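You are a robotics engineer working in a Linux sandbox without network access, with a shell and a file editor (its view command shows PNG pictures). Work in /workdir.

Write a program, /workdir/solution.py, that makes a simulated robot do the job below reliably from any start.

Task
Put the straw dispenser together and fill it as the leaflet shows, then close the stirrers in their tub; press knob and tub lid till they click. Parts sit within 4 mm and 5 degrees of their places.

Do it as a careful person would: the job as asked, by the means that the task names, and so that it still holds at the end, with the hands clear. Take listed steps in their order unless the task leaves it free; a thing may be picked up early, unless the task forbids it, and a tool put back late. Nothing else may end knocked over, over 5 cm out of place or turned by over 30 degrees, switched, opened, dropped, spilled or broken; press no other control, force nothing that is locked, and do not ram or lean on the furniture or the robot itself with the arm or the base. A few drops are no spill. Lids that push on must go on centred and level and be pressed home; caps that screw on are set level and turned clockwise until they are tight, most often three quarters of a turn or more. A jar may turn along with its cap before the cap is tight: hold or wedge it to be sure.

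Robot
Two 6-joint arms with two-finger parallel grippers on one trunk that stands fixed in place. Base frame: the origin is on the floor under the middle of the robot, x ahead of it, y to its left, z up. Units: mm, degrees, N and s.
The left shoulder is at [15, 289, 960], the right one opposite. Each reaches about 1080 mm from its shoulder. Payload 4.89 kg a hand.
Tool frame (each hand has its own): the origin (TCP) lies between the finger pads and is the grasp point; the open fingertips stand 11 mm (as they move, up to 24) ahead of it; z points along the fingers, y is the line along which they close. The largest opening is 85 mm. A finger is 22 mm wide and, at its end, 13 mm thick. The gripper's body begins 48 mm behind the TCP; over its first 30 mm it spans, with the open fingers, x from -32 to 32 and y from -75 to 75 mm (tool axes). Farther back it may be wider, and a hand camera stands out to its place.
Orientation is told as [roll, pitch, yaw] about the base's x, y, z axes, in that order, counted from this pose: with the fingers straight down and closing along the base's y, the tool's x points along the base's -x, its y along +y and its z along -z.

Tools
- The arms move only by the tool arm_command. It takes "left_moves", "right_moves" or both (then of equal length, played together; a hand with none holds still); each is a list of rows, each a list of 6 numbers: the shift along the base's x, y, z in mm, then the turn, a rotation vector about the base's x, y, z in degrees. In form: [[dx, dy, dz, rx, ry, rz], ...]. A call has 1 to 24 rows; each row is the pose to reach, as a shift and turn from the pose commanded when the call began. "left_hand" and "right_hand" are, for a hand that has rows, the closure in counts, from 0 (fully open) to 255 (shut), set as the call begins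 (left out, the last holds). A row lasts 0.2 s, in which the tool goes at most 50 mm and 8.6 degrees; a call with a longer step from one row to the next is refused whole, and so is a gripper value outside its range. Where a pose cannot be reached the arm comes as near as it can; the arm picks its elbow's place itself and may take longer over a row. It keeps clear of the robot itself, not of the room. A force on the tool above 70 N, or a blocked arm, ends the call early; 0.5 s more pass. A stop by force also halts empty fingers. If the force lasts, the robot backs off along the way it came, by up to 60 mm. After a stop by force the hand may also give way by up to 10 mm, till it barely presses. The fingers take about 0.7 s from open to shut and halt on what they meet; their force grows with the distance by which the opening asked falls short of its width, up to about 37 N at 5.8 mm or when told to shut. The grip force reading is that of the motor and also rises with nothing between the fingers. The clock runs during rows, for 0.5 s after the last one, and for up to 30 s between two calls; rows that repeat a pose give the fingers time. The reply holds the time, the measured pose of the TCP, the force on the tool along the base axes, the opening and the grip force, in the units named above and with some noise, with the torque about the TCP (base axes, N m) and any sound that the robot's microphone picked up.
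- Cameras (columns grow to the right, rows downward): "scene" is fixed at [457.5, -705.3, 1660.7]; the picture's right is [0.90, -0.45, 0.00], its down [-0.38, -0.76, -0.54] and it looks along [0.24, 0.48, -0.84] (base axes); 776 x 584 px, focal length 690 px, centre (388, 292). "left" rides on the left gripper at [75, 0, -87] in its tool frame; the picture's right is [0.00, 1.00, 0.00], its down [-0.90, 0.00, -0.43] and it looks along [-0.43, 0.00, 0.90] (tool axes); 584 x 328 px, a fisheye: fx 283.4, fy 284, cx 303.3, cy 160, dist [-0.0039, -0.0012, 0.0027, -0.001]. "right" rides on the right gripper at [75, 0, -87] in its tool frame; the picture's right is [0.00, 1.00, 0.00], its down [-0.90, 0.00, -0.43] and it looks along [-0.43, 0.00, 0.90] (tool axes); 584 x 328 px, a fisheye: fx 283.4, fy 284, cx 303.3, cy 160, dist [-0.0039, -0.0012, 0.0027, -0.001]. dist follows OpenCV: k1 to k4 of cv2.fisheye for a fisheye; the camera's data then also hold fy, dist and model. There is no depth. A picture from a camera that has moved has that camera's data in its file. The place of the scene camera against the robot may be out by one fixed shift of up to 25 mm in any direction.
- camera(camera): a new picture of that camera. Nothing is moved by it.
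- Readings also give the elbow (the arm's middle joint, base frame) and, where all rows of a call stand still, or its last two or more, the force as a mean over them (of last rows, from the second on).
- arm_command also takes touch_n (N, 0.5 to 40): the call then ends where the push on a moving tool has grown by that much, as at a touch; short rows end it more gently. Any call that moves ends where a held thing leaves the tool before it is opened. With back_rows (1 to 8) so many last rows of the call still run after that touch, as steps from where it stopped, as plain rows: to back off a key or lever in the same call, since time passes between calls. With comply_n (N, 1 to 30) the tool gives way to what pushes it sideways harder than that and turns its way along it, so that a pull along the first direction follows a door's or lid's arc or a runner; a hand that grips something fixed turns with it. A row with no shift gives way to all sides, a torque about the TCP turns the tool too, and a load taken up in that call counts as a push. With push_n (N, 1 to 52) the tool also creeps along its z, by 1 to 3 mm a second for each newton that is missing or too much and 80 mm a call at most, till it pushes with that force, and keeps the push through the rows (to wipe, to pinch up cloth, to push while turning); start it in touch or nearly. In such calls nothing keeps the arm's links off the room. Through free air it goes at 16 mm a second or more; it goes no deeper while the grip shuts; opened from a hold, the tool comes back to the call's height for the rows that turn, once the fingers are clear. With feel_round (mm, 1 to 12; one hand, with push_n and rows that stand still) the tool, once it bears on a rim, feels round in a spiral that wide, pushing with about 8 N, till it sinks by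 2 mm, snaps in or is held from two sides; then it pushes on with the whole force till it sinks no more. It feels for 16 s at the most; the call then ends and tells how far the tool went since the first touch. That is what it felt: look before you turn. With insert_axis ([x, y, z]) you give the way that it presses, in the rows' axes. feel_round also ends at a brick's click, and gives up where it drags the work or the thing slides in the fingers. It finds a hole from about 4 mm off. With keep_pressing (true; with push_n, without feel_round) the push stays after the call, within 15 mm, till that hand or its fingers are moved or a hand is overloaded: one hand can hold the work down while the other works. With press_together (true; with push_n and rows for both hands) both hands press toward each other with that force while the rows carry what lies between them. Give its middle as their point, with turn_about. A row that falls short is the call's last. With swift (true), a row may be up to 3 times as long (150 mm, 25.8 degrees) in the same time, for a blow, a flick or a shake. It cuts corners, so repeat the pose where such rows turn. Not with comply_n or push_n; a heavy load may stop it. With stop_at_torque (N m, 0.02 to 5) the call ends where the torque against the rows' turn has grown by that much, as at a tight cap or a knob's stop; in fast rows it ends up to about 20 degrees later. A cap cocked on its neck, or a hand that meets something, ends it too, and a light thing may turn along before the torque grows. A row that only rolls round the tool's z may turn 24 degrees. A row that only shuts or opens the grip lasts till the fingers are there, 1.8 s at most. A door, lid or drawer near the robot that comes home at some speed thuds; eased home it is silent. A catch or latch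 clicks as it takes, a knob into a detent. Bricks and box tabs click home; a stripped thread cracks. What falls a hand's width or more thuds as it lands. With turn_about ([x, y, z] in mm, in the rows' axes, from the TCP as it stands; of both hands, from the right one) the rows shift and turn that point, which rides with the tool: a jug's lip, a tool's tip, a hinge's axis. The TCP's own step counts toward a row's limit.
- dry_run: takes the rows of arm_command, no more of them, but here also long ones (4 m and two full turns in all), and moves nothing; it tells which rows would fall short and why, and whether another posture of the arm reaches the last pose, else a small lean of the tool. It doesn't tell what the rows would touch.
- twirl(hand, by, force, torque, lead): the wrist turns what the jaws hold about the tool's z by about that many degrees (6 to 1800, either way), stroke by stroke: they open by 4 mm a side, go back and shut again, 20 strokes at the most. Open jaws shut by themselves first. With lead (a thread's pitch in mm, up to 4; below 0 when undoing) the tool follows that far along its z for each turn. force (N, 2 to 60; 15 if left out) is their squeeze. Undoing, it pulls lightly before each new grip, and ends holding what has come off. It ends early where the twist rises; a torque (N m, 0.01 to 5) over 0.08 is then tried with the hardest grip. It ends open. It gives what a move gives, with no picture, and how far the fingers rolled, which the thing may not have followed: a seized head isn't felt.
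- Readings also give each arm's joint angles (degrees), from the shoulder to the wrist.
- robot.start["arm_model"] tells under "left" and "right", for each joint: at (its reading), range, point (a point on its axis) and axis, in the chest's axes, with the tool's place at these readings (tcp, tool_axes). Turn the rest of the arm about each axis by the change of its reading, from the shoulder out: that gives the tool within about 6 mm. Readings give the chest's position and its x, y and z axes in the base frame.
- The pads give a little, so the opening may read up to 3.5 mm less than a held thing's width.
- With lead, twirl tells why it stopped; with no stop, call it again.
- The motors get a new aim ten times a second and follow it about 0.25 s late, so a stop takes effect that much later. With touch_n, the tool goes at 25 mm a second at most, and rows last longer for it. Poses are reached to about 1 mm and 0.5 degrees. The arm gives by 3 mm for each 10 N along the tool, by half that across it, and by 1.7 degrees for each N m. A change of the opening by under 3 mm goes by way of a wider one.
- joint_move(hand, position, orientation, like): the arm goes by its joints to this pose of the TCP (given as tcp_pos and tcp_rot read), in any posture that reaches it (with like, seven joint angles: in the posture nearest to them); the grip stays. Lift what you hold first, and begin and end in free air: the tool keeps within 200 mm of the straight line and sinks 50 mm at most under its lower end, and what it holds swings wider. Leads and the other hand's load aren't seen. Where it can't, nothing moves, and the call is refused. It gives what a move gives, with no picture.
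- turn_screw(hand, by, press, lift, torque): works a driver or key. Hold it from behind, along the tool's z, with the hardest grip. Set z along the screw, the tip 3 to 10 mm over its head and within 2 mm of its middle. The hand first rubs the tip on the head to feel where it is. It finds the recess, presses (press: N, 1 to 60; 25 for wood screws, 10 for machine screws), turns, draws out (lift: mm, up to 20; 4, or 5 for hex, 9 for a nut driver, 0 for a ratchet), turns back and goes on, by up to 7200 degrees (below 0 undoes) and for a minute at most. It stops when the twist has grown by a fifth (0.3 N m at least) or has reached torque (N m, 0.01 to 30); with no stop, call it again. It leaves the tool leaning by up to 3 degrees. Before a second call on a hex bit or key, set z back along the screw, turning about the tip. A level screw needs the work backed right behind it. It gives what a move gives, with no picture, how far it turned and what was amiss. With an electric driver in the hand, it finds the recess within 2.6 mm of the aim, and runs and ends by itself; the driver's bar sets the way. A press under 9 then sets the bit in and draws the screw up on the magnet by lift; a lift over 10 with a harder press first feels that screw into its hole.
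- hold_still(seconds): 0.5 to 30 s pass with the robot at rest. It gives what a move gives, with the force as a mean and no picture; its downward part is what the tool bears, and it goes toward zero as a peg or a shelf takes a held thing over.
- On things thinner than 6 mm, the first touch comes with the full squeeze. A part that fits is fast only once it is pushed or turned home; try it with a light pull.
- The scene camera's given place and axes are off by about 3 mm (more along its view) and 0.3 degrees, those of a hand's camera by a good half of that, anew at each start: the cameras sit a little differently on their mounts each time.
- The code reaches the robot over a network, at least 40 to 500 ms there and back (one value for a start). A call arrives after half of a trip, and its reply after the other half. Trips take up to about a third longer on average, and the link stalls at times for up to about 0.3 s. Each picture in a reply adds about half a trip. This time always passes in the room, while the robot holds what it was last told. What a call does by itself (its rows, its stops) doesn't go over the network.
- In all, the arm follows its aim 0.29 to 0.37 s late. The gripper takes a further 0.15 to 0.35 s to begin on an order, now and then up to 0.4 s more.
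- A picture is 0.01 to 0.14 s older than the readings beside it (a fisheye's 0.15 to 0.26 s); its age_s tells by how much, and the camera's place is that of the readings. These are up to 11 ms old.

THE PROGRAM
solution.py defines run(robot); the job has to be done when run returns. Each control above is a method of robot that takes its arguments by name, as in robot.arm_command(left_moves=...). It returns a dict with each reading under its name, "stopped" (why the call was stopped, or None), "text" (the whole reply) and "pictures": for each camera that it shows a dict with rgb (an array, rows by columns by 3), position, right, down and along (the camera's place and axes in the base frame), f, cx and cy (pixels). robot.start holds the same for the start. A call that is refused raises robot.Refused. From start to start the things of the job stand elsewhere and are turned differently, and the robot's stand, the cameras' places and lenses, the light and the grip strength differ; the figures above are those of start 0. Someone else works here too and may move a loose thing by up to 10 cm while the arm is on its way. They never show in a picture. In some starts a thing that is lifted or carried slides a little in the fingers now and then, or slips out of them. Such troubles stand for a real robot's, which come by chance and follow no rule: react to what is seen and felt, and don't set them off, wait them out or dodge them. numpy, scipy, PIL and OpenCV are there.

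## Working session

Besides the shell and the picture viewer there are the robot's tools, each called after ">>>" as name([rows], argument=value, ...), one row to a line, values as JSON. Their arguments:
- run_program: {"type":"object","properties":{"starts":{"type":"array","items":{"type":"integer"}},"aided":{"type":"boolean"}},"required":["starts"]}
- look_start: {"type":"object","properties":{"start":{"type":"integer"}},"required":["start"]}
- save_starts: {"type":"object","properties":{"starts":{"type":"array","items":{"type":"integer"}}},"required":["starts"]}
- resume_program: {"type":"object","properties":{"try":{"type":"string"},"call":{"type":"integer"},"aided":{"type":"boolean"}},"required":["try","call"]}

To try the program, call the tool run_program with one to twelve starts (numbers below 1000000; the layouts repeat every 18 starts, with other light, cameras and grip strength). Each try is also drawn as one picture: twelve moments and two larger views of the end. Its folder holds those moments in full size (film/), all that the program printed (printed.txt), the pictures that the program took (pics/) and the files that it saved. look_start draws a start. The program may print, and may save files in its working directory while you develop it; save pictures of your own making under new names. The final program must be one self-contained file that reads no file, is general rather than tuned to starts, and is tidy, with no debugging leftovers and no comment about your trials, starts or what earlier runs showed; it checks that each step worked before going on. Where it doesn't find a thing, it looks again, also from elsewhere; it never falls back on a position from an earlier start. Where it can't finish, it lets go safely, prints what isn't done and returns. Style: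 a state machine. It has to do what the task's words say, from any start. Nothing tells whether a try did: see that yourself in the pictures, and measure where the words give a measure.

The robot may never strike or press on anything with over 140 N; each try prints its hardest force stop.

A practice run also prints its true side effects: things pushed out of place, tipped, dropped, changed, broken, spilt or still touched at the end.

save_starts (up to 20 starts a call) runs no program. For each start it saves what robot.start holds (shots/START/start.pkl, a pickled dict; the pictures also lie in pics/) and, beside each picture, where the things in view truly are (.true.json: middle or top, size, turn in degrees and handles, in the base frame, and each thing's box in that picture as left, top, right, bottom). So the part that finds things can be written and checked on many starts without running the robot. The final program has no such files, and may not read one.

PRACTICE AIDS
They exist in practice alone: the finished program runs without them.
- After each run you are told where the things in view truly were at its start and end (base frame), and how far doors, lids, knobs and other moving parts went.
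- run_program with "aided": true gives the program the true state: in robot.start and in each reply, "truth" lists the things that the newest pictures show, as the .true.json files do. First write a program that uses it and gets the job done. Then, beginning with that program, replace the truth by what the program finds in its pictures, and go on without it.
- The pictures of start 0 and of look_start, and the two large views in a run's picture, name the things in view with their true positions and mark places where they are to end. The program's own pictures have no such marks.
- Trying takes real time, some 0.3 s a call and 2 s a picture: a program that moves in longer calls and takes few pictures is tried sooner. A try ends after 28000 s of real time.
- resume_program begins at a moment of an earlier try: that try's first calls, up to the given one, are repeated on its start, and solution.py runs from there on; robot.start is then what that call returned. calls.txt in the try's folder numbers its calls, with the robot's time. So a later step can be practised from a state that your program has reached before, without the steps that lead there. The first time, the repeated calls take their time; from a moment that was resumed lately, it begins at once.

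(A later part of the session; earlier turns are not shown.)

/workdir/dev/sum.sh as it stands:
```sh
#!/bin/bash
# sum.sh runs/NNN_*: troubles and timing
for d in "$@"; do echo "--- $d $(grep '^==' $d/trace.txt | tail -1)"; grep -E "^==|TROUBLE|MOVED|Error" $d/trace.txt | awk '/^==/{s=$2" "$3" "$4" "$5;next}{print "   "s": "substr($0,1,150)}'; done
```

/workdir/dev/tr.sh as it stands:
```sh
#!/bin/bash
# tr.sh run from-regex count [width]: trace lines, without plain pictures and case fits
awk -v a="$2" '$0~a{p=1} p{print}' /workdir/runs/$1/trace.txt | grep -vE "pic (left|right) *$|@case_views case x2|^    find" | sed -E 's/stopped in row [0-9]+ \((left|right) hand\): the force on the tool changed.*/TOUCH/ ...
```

```bash
cd /workdir; cat src/40_arm.py src/50_cell.py
```

```text
# ---------------------------------------------------------------- arms

JOINT_RANGE = np.array([[-170, 170], [-95, 112], [14, 154], [-66, 273], [20, 160], [-175, 175]], float)
SHOULDER = np.array([60.0, -420.0, 960.0])
MIRRORS = {"right": np.eye(4), "left": np.diag([1.0, -1, 1, 1])}


def joints_for(side, T):
    """Joint angles (elbow up, wrist over the tool) for a tool pose; None out of reach."""
    T = MIRRORS[side] @ T
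    x, z = T[:3, 0], T[:3, 2]
    wrist = T[:3, 3] - 242 * z - SHOULDER
    distance = np.hypot(*wrist[:2])
    if distance < 200:
        return None
    pan = np.arctan2(wrist[1], wrist[0]) - np.arcsin(134 / distance)
    ahead, aside = np.array([np.cos(pan), np.sin(pan), 0]), np.array([-np.sin(pan), np.cos(pan), 0])
    link = unit(np.cross(z, aside))
    out, up = (wrist - 100 * link) @ ahead, (wrist - 100 * link)[2]
    cos = (out ** 2 + up ** 2 - 425 ** 2 - 392 ** 2) / (2 * 425 * 392)
    if abs(cos) > 1:
        return None
    elbow = np.arccos(cos)
    lift = np.arctan2(out, up) - np.arctan2(392 * np.sin(elbow), 425 + 392 * cos)
    q = np.degrees([pan, lift, elbow, lift + elbow + np.arctan2(link[2], link @ ahead),
                    np.arccos(z @ aside), np.arctan2(np.cross(x, link) @ z, -link @ x)])
    return q if np.all((q > JOINT_RANGE[:, 0] + 2) & (q < JOINT_RANGE[:, 1] - 2)) else None


def arm_frames(side, q):
    """Frames at the elbow, the three wrist joints and the tool."""
    elbow = shift(*SHOULDER) @ turn(z=q[0]) @ turn(y=q[1]) @ shift(0, 7, 425)
    first = elbow @ turn(y=q[2]) @ shift(z=392)
    second = first @ turn(y=-q[3]) @ shift(y=127)
    third = second @ shift(x=100) @ turn(x=90 - q[4])
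    tool = third @ turn(z=-q[5]) @ shift(z=-242) @ DOWN
    return [MIRRORS[side] @ frame @ MIRRORS[side] for frame in (elbow, first, second, third, tool)]


def arm_solids(side, q):
    """Solids that hold the upper arm, the forearm and the wrist."""
    elbow, first, second, third, _ = arm_frames(side, q)
    out = MIRRORS[side][1, 1]
    return [box((-58, -115 + 75 * out, -270), (58, 115 + 75 * out, 58), elbow),
            box((-45, -45, -392), (45, 45, 0), first), box((-44, -60 + 25 * out, -44), (44, 60 + 25 * out, 44), first),
            box((-58, -44, -44), (58, 44, 44), second), box((-42, -42, -100), (42, 42, 58), third)]


def paced(poses, speed, spin=7.0):
    """Rows along a chain of poses: at most speed mm and spin degrees each, easing in and out."""
    steps = [step_between(a, b) for a, b in zip(poses, poses[1:])]
    lengths = np.array([max(norm(s[:3]) / speed, norm(s[3:]) / spin) + 1e-6 for s in steps])
    marks = np.r_[0, np.cumsum(lengths)]
    count = int(np.ceil(marks[-1])) + (2 if speed > 12 and marks[-1] > 0.5 else 0)
    rates = np.minimum(1, np.minimum(np.arange(count) + 1, count - np.arange(count)) / 3 + (speed <= 12))
    while rates.sum() < marks[-1]:
        rates = np.insert(rates, count // 2, 1)
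    rows = []
    for mark in np.cumsum(rates) / rates.sum() * marks[-1]:
        k = min(np.searchsorted(marks, mark) - 1, len(steps) - 1)
        rows.append(stepped(poses[k], steps[k] * (mark - marks[k]) / lengths[k]))
    return rows


class Arm:
    """One arm with its gripper and camera."""

    def __init__(self, cell, side):
        self.cell, self.side = cell, side
        self.lens = Lens()
        self.aim = self.tool
        self.load = None            # name of the held thing
        self.grasp = None           # the tool's pose in that thing's frame
        self.open_view = None       # some view with the fingers open, to plan others by

    def reading(self, name):
        return self.cell.readings[f"{self.side}_{name}"]

    @property
    def tool(self):
        T = shift(*self.reading("tcp_pos"))
        T[:3, :3] = Rotation.from_euler("xyz", self.reading("tcp_rot"), degrees=True).as_matrix()
        return T @ DOWN

    @property
    def opening(self):
        return float(np.clip(self.reading("opening"), 0, 85))

    @property
    def joints(self):
        return np.delete(self.reading("joint angles"), 2)

    @property
    def force(self):
        return np.array(self.cell.readings.get(f"{self.side}_mean force", self.reading("ft_force")))

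    @property
    def held(self):
        """The pose of the held thing."""
        return self.tool @ inv(self.grasp)

    @property
    def carried(self):
        """The solids of the held thing in the tool's frame."""
        return moved(inv(self.grasp), shape_of(self.load).solids) if self.load else []

    @property
    def solids(self):
        return moved(self.tool, hand_solids(round(self.opening))) + arm_solids(self.side, self.joints)

    def send(self, poses, width=None, **options):
        """One call. Returns why it was cut short, or None."""
        options[f"{self.side}_moves"] = [step_between(self.aim, T).tolist() for T in poses]
        if width is not None:
            options[f"{self.side}_hand"] = int(np.clip(round(255 - 3 * width), 0, 255))
        reply = self.cell.call("arm_command", **options)
        short = "short" in reply["text"] and not reply["stopped"]
        self.aim = self.tool if reply["stopped"] or short else poses[-1]
        return reply["stopped"] or ("fell short" if short else None)

    def follow(self, poses, speed=45, spin=7.0, width=None, rest=1):
        rows = paced([self.aim] + poses, speed, spin)
        rows += rows[-1:] * rest
        for k in range(0, len(rows), 24):
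            stopped = self.send(rows[k:k + 24], width)
            if stopped:
                raise Trouble(f"the {self.side} arm was stopped: {stopped}")

    def settle(self, T):
        """Go to a pose close by, and trim the aim if the tool comes to rest well off it."""
        for _ in range(3):
            self.follow([T], 12, rest=2)
            error = step_between(self.tool, T)
            if np.abs(error[:3]).max() < 0.65 and np.abs(error[3:]).max() < 0.4:
                break
            self.aim = stepped(T, -0.6 * error)

    def feel(self, T, force, speed=5):
        """Go straight to T, but stop at a touch. Returns how much of the way is left."""
        way = unit(T[:3, 3] - self.aim[:3, 3])
        rows = paced([self.aim, T], speed) + [T] * 2
        stopped = any(self.send(rows[k:k + 24], touch_n=force) for k in range(0, len(rows), 24))
        left = float((T[:3, 3] - self.tool[:3, 3]) @ way)
        if stopped:
            self.aim = shift(*-left * way) @ T
        return left

    def grip(self, width):
        self.send([self.aim] * 3, width)

    def look(self):
        picture = self.cell.robot.camera(camera=self.side)["pictures"][self.side]
        view = View(picture, self.lens, self.tool, round(self.opening), self.cell.other(self).solids)
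        if self.opening > 80:
            self.open_view = view
        return view


# ---------------------------------------------------------------- the room and ways through it

TABLE_TOP = box((300, -1200, 600), (1500, 1200, TABLE))
TRUNK = box((-250, -130, 0), (100, 130, 1100))
ROOM = [TABLE_TOP, TRUNK]
BOARDS = ["board 1", "board 2"]             # the right one and the left one
PLANKS = BOARDS + ["case"]                  # what a part may lie on, besides the table
NEIGHBOURS = {"board 1": box((-200, -800, 0), (500, -330, 230)),        # beyond the boards stand other people's things
              "board 2": box((-200, 330, 0), (500, 800, 230))}
GRIP_PLAY = (2, 1, 1, 0.5, 0.7, 1)          # how far a held thing may be off, in the tool's frame
GRIP_LEEWAY = (7, 1, 7, 0.5, 7, 1)          # and how far once it has slid
OVER_ALL = TABLE + 142          # nothing loose on the table is taller


def shape_of(name):
    return SHAPES.get(name) or SHAPES[name.split()[0]]


def solids_at(poses):
    return [solid for name, T in poses.items() for solid in moved(T, shape_of(name).solids)]


def shoulder(side):
    return place(MIRRORS[side], SHOULDER)


def strain(side, T):
    """A cost for being far from the shoulder, or near the end of the arm's reach or of the wrist's roll."""
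    q = joints_for(side, T)
    if q is None:
        return np.inf
    return 2 * max(0, 32 - q[2]) + max(0, abs(q[5]) - 155) + 0.01 * norm(T[:3, 3] - shoulder(side))


def within_reach(side, T, inwards=0):
    """Joint angles for the pose drawn towards the shoulder, at least by the given way, till it is in easy reach."""
    towards = unit((shoulder(side) - T[:3, 3]) * [1, 1, 0])
    for way in range(inwards, inwards + 300, 10):
        q = joints_for(side, shift(*way * towards) @ T)
        if q is not None and (q[2] > 22 or way == 0):
            return q
    return None


def clearance(side, T, opening, obstacles, carried=()):
    q = joints_for(side, T)
    if q is None:
        return -99.0
    return gap(moved(T, hand_solids(round(opening)) + list(carried)) + arm_solids(side, q), obstacles)


def route(side, start, goal, opening, obstacles, carried=(), floor=OVER_ALL, margin=16):
    """Poses that lead up, across and down to the goal, no higher than need be; None if there is no way."""
    ends = [(T, clearance(side, T, opening, obstacles, carried)) for T in (start, goal)]

    def clear(T):
        wanted = min([margin] + [room - 1.5 + 0.12 * max(apart(T, end)[0] - 40, 0) for end, room in ends])
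        return clearance(side, T, opening, obstacles, carried) >= wanted

    if joints_for(side, goal) is None:
        return None
    lowest = min(start[2, 3], goal[2, 3])
    if norm((goal - start)[:2, 3]) > 90:
        hanging = max(T[2, 3] - wire(moved(T, hand_solids(0)[:1] + list(carried)), 500)[:, 2].min() for T, _ in ends)
        lowest = max(lowest, floor + hanging)
    for level, inwards in sorted(itertools.product(range(0, 400, 20), (0, 60, 130, 220)), key=sum):
        a, b = (within_reach(side, raised(T, max(0, lowest + level - T[2, 3])), inwards) for T, _ in ends)
        if a is None or b is None:
            continue
        across = np.linspace(a, b, int(np.abs((b - a) * [3, 3, 2, 1, 1, 1]).max() / 8) + 2)
        path = [arm_frames(side, q)[-1] for q in across] + [goal]
        if all(clear(T) for T in paced([start] + path, 25)[::-1]):
            return path
    return None


class Cell:
    """The robot, what is known about the things around it, and moves that keep clear of them."""

    def __init__(self, robot):
        self.robot, self.readings = robot, robot.start
        self.arms = {side: Arm(self, side) for side in MIRRORS}
        self.poses = {}             # things on the table, in the base frame
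        self.fitted = {}            # parts that are in place, in the case's frame
        self.snags = []             # tool poses on the way to which the fingers met something
        self.clicked = False        # whether the part in turn has clicked home

    def call(self, name, **arguments):
        try:
            self.readings = getattr(self.robot, name)(**arguments)
        except self.robot.Refused as refusal:
            raise Trouble(f"a call was refused: {refusal}") from refusal
        self.clicked |= bool(re.search("heard:.*(click|snap)", self.readings["text"]))
        return self.readings

    def other(self, arm):
        return next(other for other in self.arms.values() if other is not arm)

    def solids(self, *without):
        things = dict(self.poses)
        if "case" in things:
            things.update({name: things["case"] @ T for name, T in self.fitted.items()})
        solids = solids_at({name: T for name, T in things.items() if name not in without})
        return solids + [(things[name] @ frame, half) for name, (frame, half) in NEIGHBOURS.items() if name in things]

    def blockers(self, *names):
        """What may hide these things from a camera, besides what is in them."""
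        return self.solids(*names, *BOARDS, *(self.fitted if "case" in names else ()))

    def shape(self, name):
        """A thing's shape, with what it may lie on; that of the case is partly hidden by what has been put into it."""
        shape = copy.copy(shape_of(name))
        shape.planks = [moved(T, SHAPES[under].solids)[0] for under, T in self.poses.items() if under in PLANKS]
        if name == "case":
            shape.hiders = shape.hiders + solids_at(self.fitted)
        return shape

    def obstacles(self, arm):
        other = self.other(arm)
        return self.solids() + ROOM + other.solids + moved(other.tool, other.carried)

    def route(self, arm, goal, width=None, margin=16):
        """A way that is clear both for the fingers as they are and as they will be."""
        floor = TABLE if arm.load == "case" else OVER_ALL
        opening = width or arm.opening
        fingers = hand_solids(round(arm.opening))[:10] if abs(opening - arm.opening) > 2 else []
        return route(arm.side, arm.aim, goal, opening, self.obstacles(arm), arm.carried + fingers, floor, margin)

    def travel(self, arm, goal, width=None):
        path = self.route(arm, goal, width) or self.route(arm, goal, width, margin=6)
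        if path is None:
            raise Trouble(f"no clear way for the {arm.side} arm")
        pace = (18, 4) if arm.load == "case" else (36, 6.5) if arm.load else (48, 8.2)
        arm.follow(path, *pace, width, rest=2)
        if not arm.load:
            arm.aim = stepped(arm.aim, 0.3 * step_between(arm.aim, arm.tool))

    def park(self, arm):
        goal = shift(*place(MIRRORS[arm.side], np.array([480.0, -480, 1060])))
        if apart(arm.aim, goal)[0] > 20:
            self.travel(arm, goal @ turn(z=np.clip(heading(arm.aim @ DOWN), -100, 100)) @ DOWN)

    def view(self, arm, point, yaw, height, aside=0.0):
        """A picture of a point, taken with the TCP about that high over it and the picture's width across yaw."""
        self.park(self.other(arm))
        obstacles = self.obstacles(arm)
        outwards = np.cross(unit((point - shoulder(arm.side)) * [1, 1, 0]), Z)
        options = []
        for tilt, higher, extra in itertools.product((0, 15, 30, 45), (0, 40, 90, 150), range(-135, 181, 45)):
            sight = shift(*point) @ turn(*tilt * outwards) @ turn(z=yaw + extra)
            T = sight @ shift(15 + aside, 0, height + higher) @ DOWN
            q = joints_for(arm.side, T)
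            if q is not None and q[2] > 20:
                cost = 2 * tilt + higher + 80 * abs(np.sin(np.radians(extra))) + 0.2 * np.abs(q - arm.joints).max()
                options.append((cost, T))
        for _, T in sorted(options, key=lambda option: option[0]):
            if clearance(arm.side, T, 85, obstacles) > 20 and self.route(arm, T, 85):
                self.travel(arm, T, 85)
                return arm.look()
        raise Trouble(f"the {arm.side} hand has no view of that place")

    def stand_by(self, holder, own_view, stops):
        """Bring the other hand to where its camera adds most to the holder's own view of its load,
        clear of the poses that the holder will pass. Returns whether there is such a place."""
        arm, shape, T = self.other(holder), shape_of(holder.load), holder.held
        obstacles, blockers = self.obstacles(arm), self.blockers() + holder.solids
        for U in stops:
            q = joints_for(holder.side, U)
            obstacles += moved(U, hand_solids(85) + holder.carried) + ([] if q is None else arm_solids(holder.side, q))

        def information(view):
            rows = view.edges(shape, T, blockers if view is not own_view else ())
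            leverage = view.leverage(rows, holder.tool)
            return leverage.T @ leverage

        known = information(own_view) + np.diag(1 / np.square(GRIP_LEEWAY))
        corners = place(inv(holder.grasp), shape.corners)
        weights = np.r_[1, 1, 1, np.radians(norm(np.cross(corners[:, None], np.eye(3))).max(0))] ** 2
        camera, options = place(inv(arm.open_view.tool), arm.open_view.frame[:3, 3]), []
        for yaw, tilt, distance in itertools.product(range(0, 360, 15), (45, 58, 70), (270, 340, 420)):
            sight = shift(*place(T, shape.middle)) @ turn(z=yaw) @ turn(y=-tilt) @ shift(z=distance)
            U = sight @ turn(y=24) @ DOWN @ shift(*-camera)
            if strain(arm.side, U) < 30 and clearance(arm.side, U, 85, obstacles) > 28:
                view = arm.open_view.displaced(U @ inv(arm.open_view.tool))
                view.others = []
                doubt = np.sqrt(np.diag(np.linalg.inv(known + information(view))) @ weights)
                options.append((doubt + 0.04 * strain(arm.side, U), U))
        for _, U in sorted(options, key=lambda option: option[0])[:12]:
            if self.route(arm, U, 85):
                self.travel(arm, U, 85)
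                return True
        return False
```

```bash
cd /workdir; dev/sum.sh runs/038_*
```

```text
--- runs/038_start112 == finish end n566 t1264 cpu790
   pick trough n39 t99: !! TROUBLE it is not where it was
   carry window n155 t370: !! TROUBLE the left arm was stopped: stopped in row 10 (left hand): the held thing left the tool; the commanded pose is now the measured one
   pick window n188 t447: !! TROUBLE the fingers met something on the way down
   pick window n231 t547: !! TROUBLE the fingers met something on the way down
   insert cover n423 t992: !! TROUBLE it caught 3.6 mm short of its seat
   insert cover n428 t1000: !! TROUBLE it caught 3.2 mm short of its seat
   insert cover n434 t1010: !! TROUBLE it caught 3.4 mm short of its seat
   insert cover n440 t1019: !! TROUBLE it caught 3.7 mm short of its seat
   insert cover n446 t1028: !! TROUBLE it caught 4.7 mm short of its seat
   insert cover n469 t1076: !! TROUBLE it caught 4.1 mm short of its seat
   insert cover n476 t1086: !! TROUBLE it caught 4.4 mm short of its seat
   insert cover n482 t1095: !! TROUBLE it caught 3.2 mm short of its seat
   insert cover n489 t1106: !! TROUBLE it caught 3.1 mm short of its seat
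--- runs/038_start113 == finish end n351 t927 cpu366
   pick trough n39 t111: !! TROUBLE it is not where it was
--- runs/038_start114 == finish end n346 t890 cpu374
   choose trough n29 t83: !! TROUBLE the case has moved
--- runs/038_start115 == finish end n382 t968 cpu259
   check window n134 t358: !! TROUBLE it does not lie at its place
   check tub n302 t782: !! TROUBLE it does not lie at its place
--- runs/038_start116 == finish end n563 t1411 cpu951
   pick trough n39 t106: !! TROUBLE it is not where it was
   pick knob n131 t337: !! TROUBLE the fingers closed to 33.2 mm
   pick knob n172 t442: !! TROUBLE the fingers closed to 32.9 mm
   pick knob n212 t546: !! TROUBLE the fingers closed to 32.8 mm
   pick knob n251 t648: !! TROUBLE the fingers closed to 32.8 mm
   pick knob n292 t754: !! TROUBLE the fingers closed to 33.0 mm
--- runs/038_start117 == finish end n359 t865 cpu402
   carry trough n45 t118: !! TROUBLE the right arm was stopped: stopped in row 8 (right hand): the held thing left the tool; the commanded pose is now the measured one
--- runs/038_start119 == finish end n376 t893 cpu346
   choose knob n90 t222: !! TROUBLE no hand can take it to its seat
--- runs/038_start121 == finish end n333 t806 cpu232
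--- runs/038_start124 == finish end n345 t796 cpu253
--- runs/038_start126 == finish end n346 t865 cpu282
   insert knob n125 t326: !! TROUBLE it caught 10.0 mm short of its seat
   insert knob n130 t334: !! TROUBLE it caught 11.0 mm short of its seat
--- runs/038_start133 == finish end n404 t987 cpu286
   check window n140 t353: !! TROUBLE it does not lie at its place
   carry bundle n330 t811: !! TROUBLE the left arm was stopped: stopped in row 13 (left hand): the held thing left the tool; the commanded pose is now the measured one
--- runs/038_start137 == finish end n430 t1209 cpu471
   choose knob n89 t261: !! TROUBLE no hand can take it to its seat
   pick knob n122 t361: !! TROUBLE the fingers met something on the way down
   align bundle n379 t1076: !! TROUBLE the case has moved
   recover bundle n382 t1082: !! TROUBLE the case has moved
```

```bash
cd /workdir; dev/tr.sh 038_start112 '== choose cover' 90 150
```

```text
== choose cover n404 t952
 plan left 19 [0 0 55.6|0.0 0 90.0] 0 
== locate cover n404 t952
 locate cover x2 d[0.2 1.3 1.1|3.0 -0.1 0.3] share 0.87
 plan left 19 [0 0 55.6|0.0 0 90.0] 0 
== pick cover n409 t963
 410 t967 l6 [-249.7 -276.9 107.6|-2.2 -4.0 31.2] F[0.1 0.2 0.3] M[ 2 1 -1] o50.3 g0.0
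 pick cover x1 d[-0.1 0.5 -0.5|1.4 0.1 0.3] share 0.76
 pick cover x3 d[0 -0.1 0.0|0.7 0.0 0.1] share 0.85
 412 t968 l3 [-250.6 -277.1 107.7|-2.7 -4.5 31.2] F[-0.1 -0.5 -0.6] M[-3 1 -5] o50.3 g0.0
 413 t969 l3 [-250.5 -277.1 107.7|-2.7 -4.5 31.2] F[-0.3 -0.1 -0.7] M[-1 -1 0] o50.3 g0.0
 414 t971 l3 [-251.6 -278.0 107.9|-2.1 -4.5 31.2] F[ 0.3 -0. 0.2] M[0 1 2] o50.3 g0.1
 415 t974 l12T [-246.0 -278.7 62.4|-2.1 -4.5 31.2] F[-0.2 0.5 0.3] M[-1 2 -2] o50.3 g0.0
 416 t976 l3 [-246.1 -278.6 62.6|-2.1 -4.5 31.2] F[-0.2 0.2 0.6] M[9 2 5] o24.0 g32.2
 417 t978 l7 [-241.3 -277.5 41.8|4.5 -2.1 -59.0] F[ 1.6 0. -1.3] M[ 3 -2 0] o24.0 g32.2
== carry cover n417 t978
 418 t982 l19 [-0.6 12.2 137.3|0.3 0.3 0.1] F[-0.8 -0.4 -1.3] M[-1 3 2] o24.0 g32.3
== align cover n418 t982
 420 t987 r13 [111.4 98.8 245.7|-0.3 -46.1 -141.7] F[0.1 0.1 0.8] M[-2 1 4] o85.2 g0.0
 case_views case x1 d[0.2 0.6 1.6|0 0.0 0] share 0.78
 422 t991 l3 [-0.3 12.4 136.8|0.0 0.0 0.1] F[ 0.7 0.1 -1.6] M[-1 -1 -1] o24.0 g32.0
 423 t992 l3 [-0.4 13.4 137.4|0.0 0.0 0.1] F[ 0.1 -0.2 -1.3] M[-4 3 2] o24.0 g32.1
 slid [-7.3 -0.7 0.3|-0.1 4.9 0.1] obs [112.0 97.5 245.7|-0.3 -46.1 -142.2]
== insert cover n423 t992
 424 t994 l8T [0.1 14.9 117.1|0.3 0.1 -0.1] F[-0.6 1.2 -1.1] M[-3 -1 6] o24.0 g31.5 TOUCH
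!! TROUBLE it caught 3.6 mm short of its seat
== recover cover n424 t994
 425 t996 l5 [0.1 15.0 137.6|0.3 0.1 -0.1] F[-0.7 0.4 -1.2] M[ 0 2 -1] o24.0 g31.2
== carry cover n425 t996
 428 t1000 l3 [2.0 13.9 137.8|0.4 0.1 -0.1] F[ 0.5 -0.4 -0.8] M[ 3 -2 0] o24.0 g31.9
 slid [0.6 -0.2 -0.4|0.2 -1.0 0.3] obs [111.7 97.9 245.7|-0.3 -46.1 -141.8]
== insert cover n428 t1000
 429 t1002 l8T [1.5 15.8 116.7|0.5 0.1 -0.1] F[ 0. 1.7 -1.4] M[7 0 5] o24.0 g32.1 TOUCH
!! TROUBLE it caught 3.2 mm short of its seat
== recover cover n429 t1002
 430 t1004 l5 [1.2 15.7 138.4|0.4 0.1 -0.1] F[ 0.4 0.1 -1.6] M[-1 -2 -1] o24.0 g31.2
== carry cover n430 t1004
 433 t1008 l3 [-0.1 17.4 138.2|0.6 0.3 0.0] F[ 1.2 1.1 -1. ] M[0 2 0] o24.0 g31.9
 434 t1010 l3 [-0.5 15.1 137.6|0.1 0.1 0.0] F[ 0.3 -0.6 -2.5] M[ 2 0 -1] o24.0 g31.7
 slid [0.2 0.1 -0.3|-0.2 -0.2 -0.1] obs [111.6 97.8 245.7|-0.3 -46.1 -141.9]
== insert cover n434 t1010
 435 t1012 l8T [-0.4 16.1 117.0|0.4 0.1 0.0] F[-0.2 -0.4 -1.7] M[-2 -3 3] o24.0 g31.6 TOUCH
!! TROUBLE it caught 3.4 mm short of its seat
== recover cover n435 t1012
 436 t1013 l5 [-0.1 16.0 136.4|0.3 0.1 0.0] F[-0.4 -0.2 -2.3] M[-1 -1 4] o24.0 g32.0
== carry cover n436 t1013
 439 t1018 l3 [-1.2 12.8 137.6|0.5 0.1 0] F[-1.5 -0.2 -1.3] M[ 1 -3 1] o24.0 g31.5
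 440 t1019 l3 [0 11.7 137.0|-0.2 0.2 0] F[-0.1 -0.5 -1.8] M[ 1 -1 2] o24.0 g31.7
 slid [-0.2 0.8 0.7|-0.1 0.5 0.0] obs [111.6 98.0 245.7|-0.3 -46.1 -141.9]
== insert cover n440 t1019
 441 t1021 l8T [0.2 12.6 117.2|0.0 0.2 0.1] F[ 0.4 -0. -1.8] M[-1 -1 2] o24.0 g31.4 TOUCH
!! TROUBLE it caught 3.7 mm short of its seat
== recover cover n441 t1021
 442 t1022 l5 [-0.6 12.7 137.8|0.0 0.3 0.1] F[ 0.9 0.3 -1.9] M[0 6 0] o24.0 g32.5
== carry cover n442 t1022
 445 t1027 l3 [-1.7 14.9 137.8|-0.1 0.2 0.0] F[ 0. -0.4 -1.8] M[-4 0 3] o24.0 g31.8
 446 t1028 l3 [-2.1 13.3 137.2|-0.1 0.2 0.0] F[-0.3 -0.5 -1.6] M[ 1 1 -2] o24.0 g32.0
 slid [0.7 -0.4 -1.0|0.0 -1.9 0.1] obs [111.7 98.2 245.7|-0.3 -46.1 -141.8]
== insert cover n446 t1028
 447 t1030 l8T [-0.7 13.7 118.2|0.1 -0.2 0.0] F[ 2.4 0.2 -1.8] M[-2 -8 1] o24.0 g31.9 TOUCH
!! TROUBLE it caught 4.7 mm short of its seat
== recover cover n447 t1030
 448 t1032 l5 [-2.9 13.5 137.8|0.1 0.0 -0.1] F[-1. 1.4 -0.9] M[-1 0 -2] o24.0 g31.3
== put_back cover n448 t1032
 449 t1034 r11 [147.3 389.4 317.9|-0.2 0 -142.0] F[ 0.8 -0.2 -0.2] M[ 0 -1 -1] o85.2 g0.0
 450 t1039 l19 [-245.0 -276.1 43.6|4.0 -2.6 -59.3] F[-0.1 0.4 -1.4] M[ 0 -1 -3] o24.0 g31.2
 451 t1042 l10T [-243.1 -277.3 9.1|3.8 -2.5 -59.2] F[-0.9 0.1 -1.8] M[ 2 -2 0] o24.0 g32.0 TOUCH
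 452 t1043 l3 [-243.0 -277.2 9.3|3.8 -2.5 -59.2] F[ 0.5 -0.9 0. ] M[-1 -2 0] o49.9 g0.1
 453 t1045 l7 [-258.2 -280.4 108.6|-2.7 -6.0 31.5] F[-0.5 0.2 -0.3] M[ 3 -3 -2] o49.9 g0.1
== choose cover n453 t1045
 plan left 19 [0 0 55.6|0.0 0 90.0] 0 
== locate cover n453 t1045
 locate cover x2 d[-0.4 -5.3 0.1|-0.1 0.2 -0.2] share 0.91
 plan left 19 [0 0 55.6|0.0 0 90.0] 0 
== pick cover n457 t1050
 458 t1053 l6 [-255.9 -277.8 108.1|-2.4 -3.5 30.8] F[ 0.7 0. -0.5] M[ 0 -1 -1] o49.8 g0.1
 pick cover x1 d[0.0 -0.1 -0.4|1.1 -0.1 0] share 0.86
 pick cover x3 d[0.0 -0.1 -0.1|0.7 0 0.1] share 0.84
 460 t1054 l3 [-256.6 -279.3 107.4|-2.4 -4.5 30.8] F[0.3 0.2 0.2] M[ 1 -2 -3] o49.8 g0.1
 461 t1057 l12T [-253.0 -279.7 62.2|-2.4 -4.5 30.8] F[ 1.1 -0.8 0.3] M[2 3 1] o49.8 g0.0
 462 t1059 l3 [-253.0 -279.7 62.4|-2.5 -4.5 30.8] F[-0.4 0.2 -0.6] M[-1 -1 3] o23.9 g31.9
 463 t1061 l7 [-247.3 -279.2 42.0|4.5 -2.4 -59.4] F[-0.1 -0.1 -1.2] M[1 1 1] o23.9 g32.4
== carry cover n463 t1061
 464 t1066 l19 [-0.6 13.3 136.7|0 -0.2 -0.3] F[ 0.3 -0.1 -1.6] M[ 1 -1 -1] o23.9 g31.5
== align cover n464 t1066
 466 t1070 r11 [109.9 101.3 243.8|-0.2 -46.0 -142.1] F[ 0.3 -0.5 -1.1] M[-1 -3 -2] o85.2 g0.1
 468 t1074 l3 [-1.3 12.6 136.8|-0.2 0.3 0.0] F[ 0.5 0.9 -1.9] M[-2 1 1] o23.9 g31.5
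 469 t1076 l3 [0.1 13.5 137.0|0.1 -0.1 0.1] F[ 0.3 0.4 -1.8] M[-5 0 1] o23.9 g32.2
 slid [-6.5 -1.0 -0.4|-0.3 4.2 0.0] obs [110.0 101.6 243.8|-0.2 -46.0 -142.2]
== insert cover n469 t1076
```

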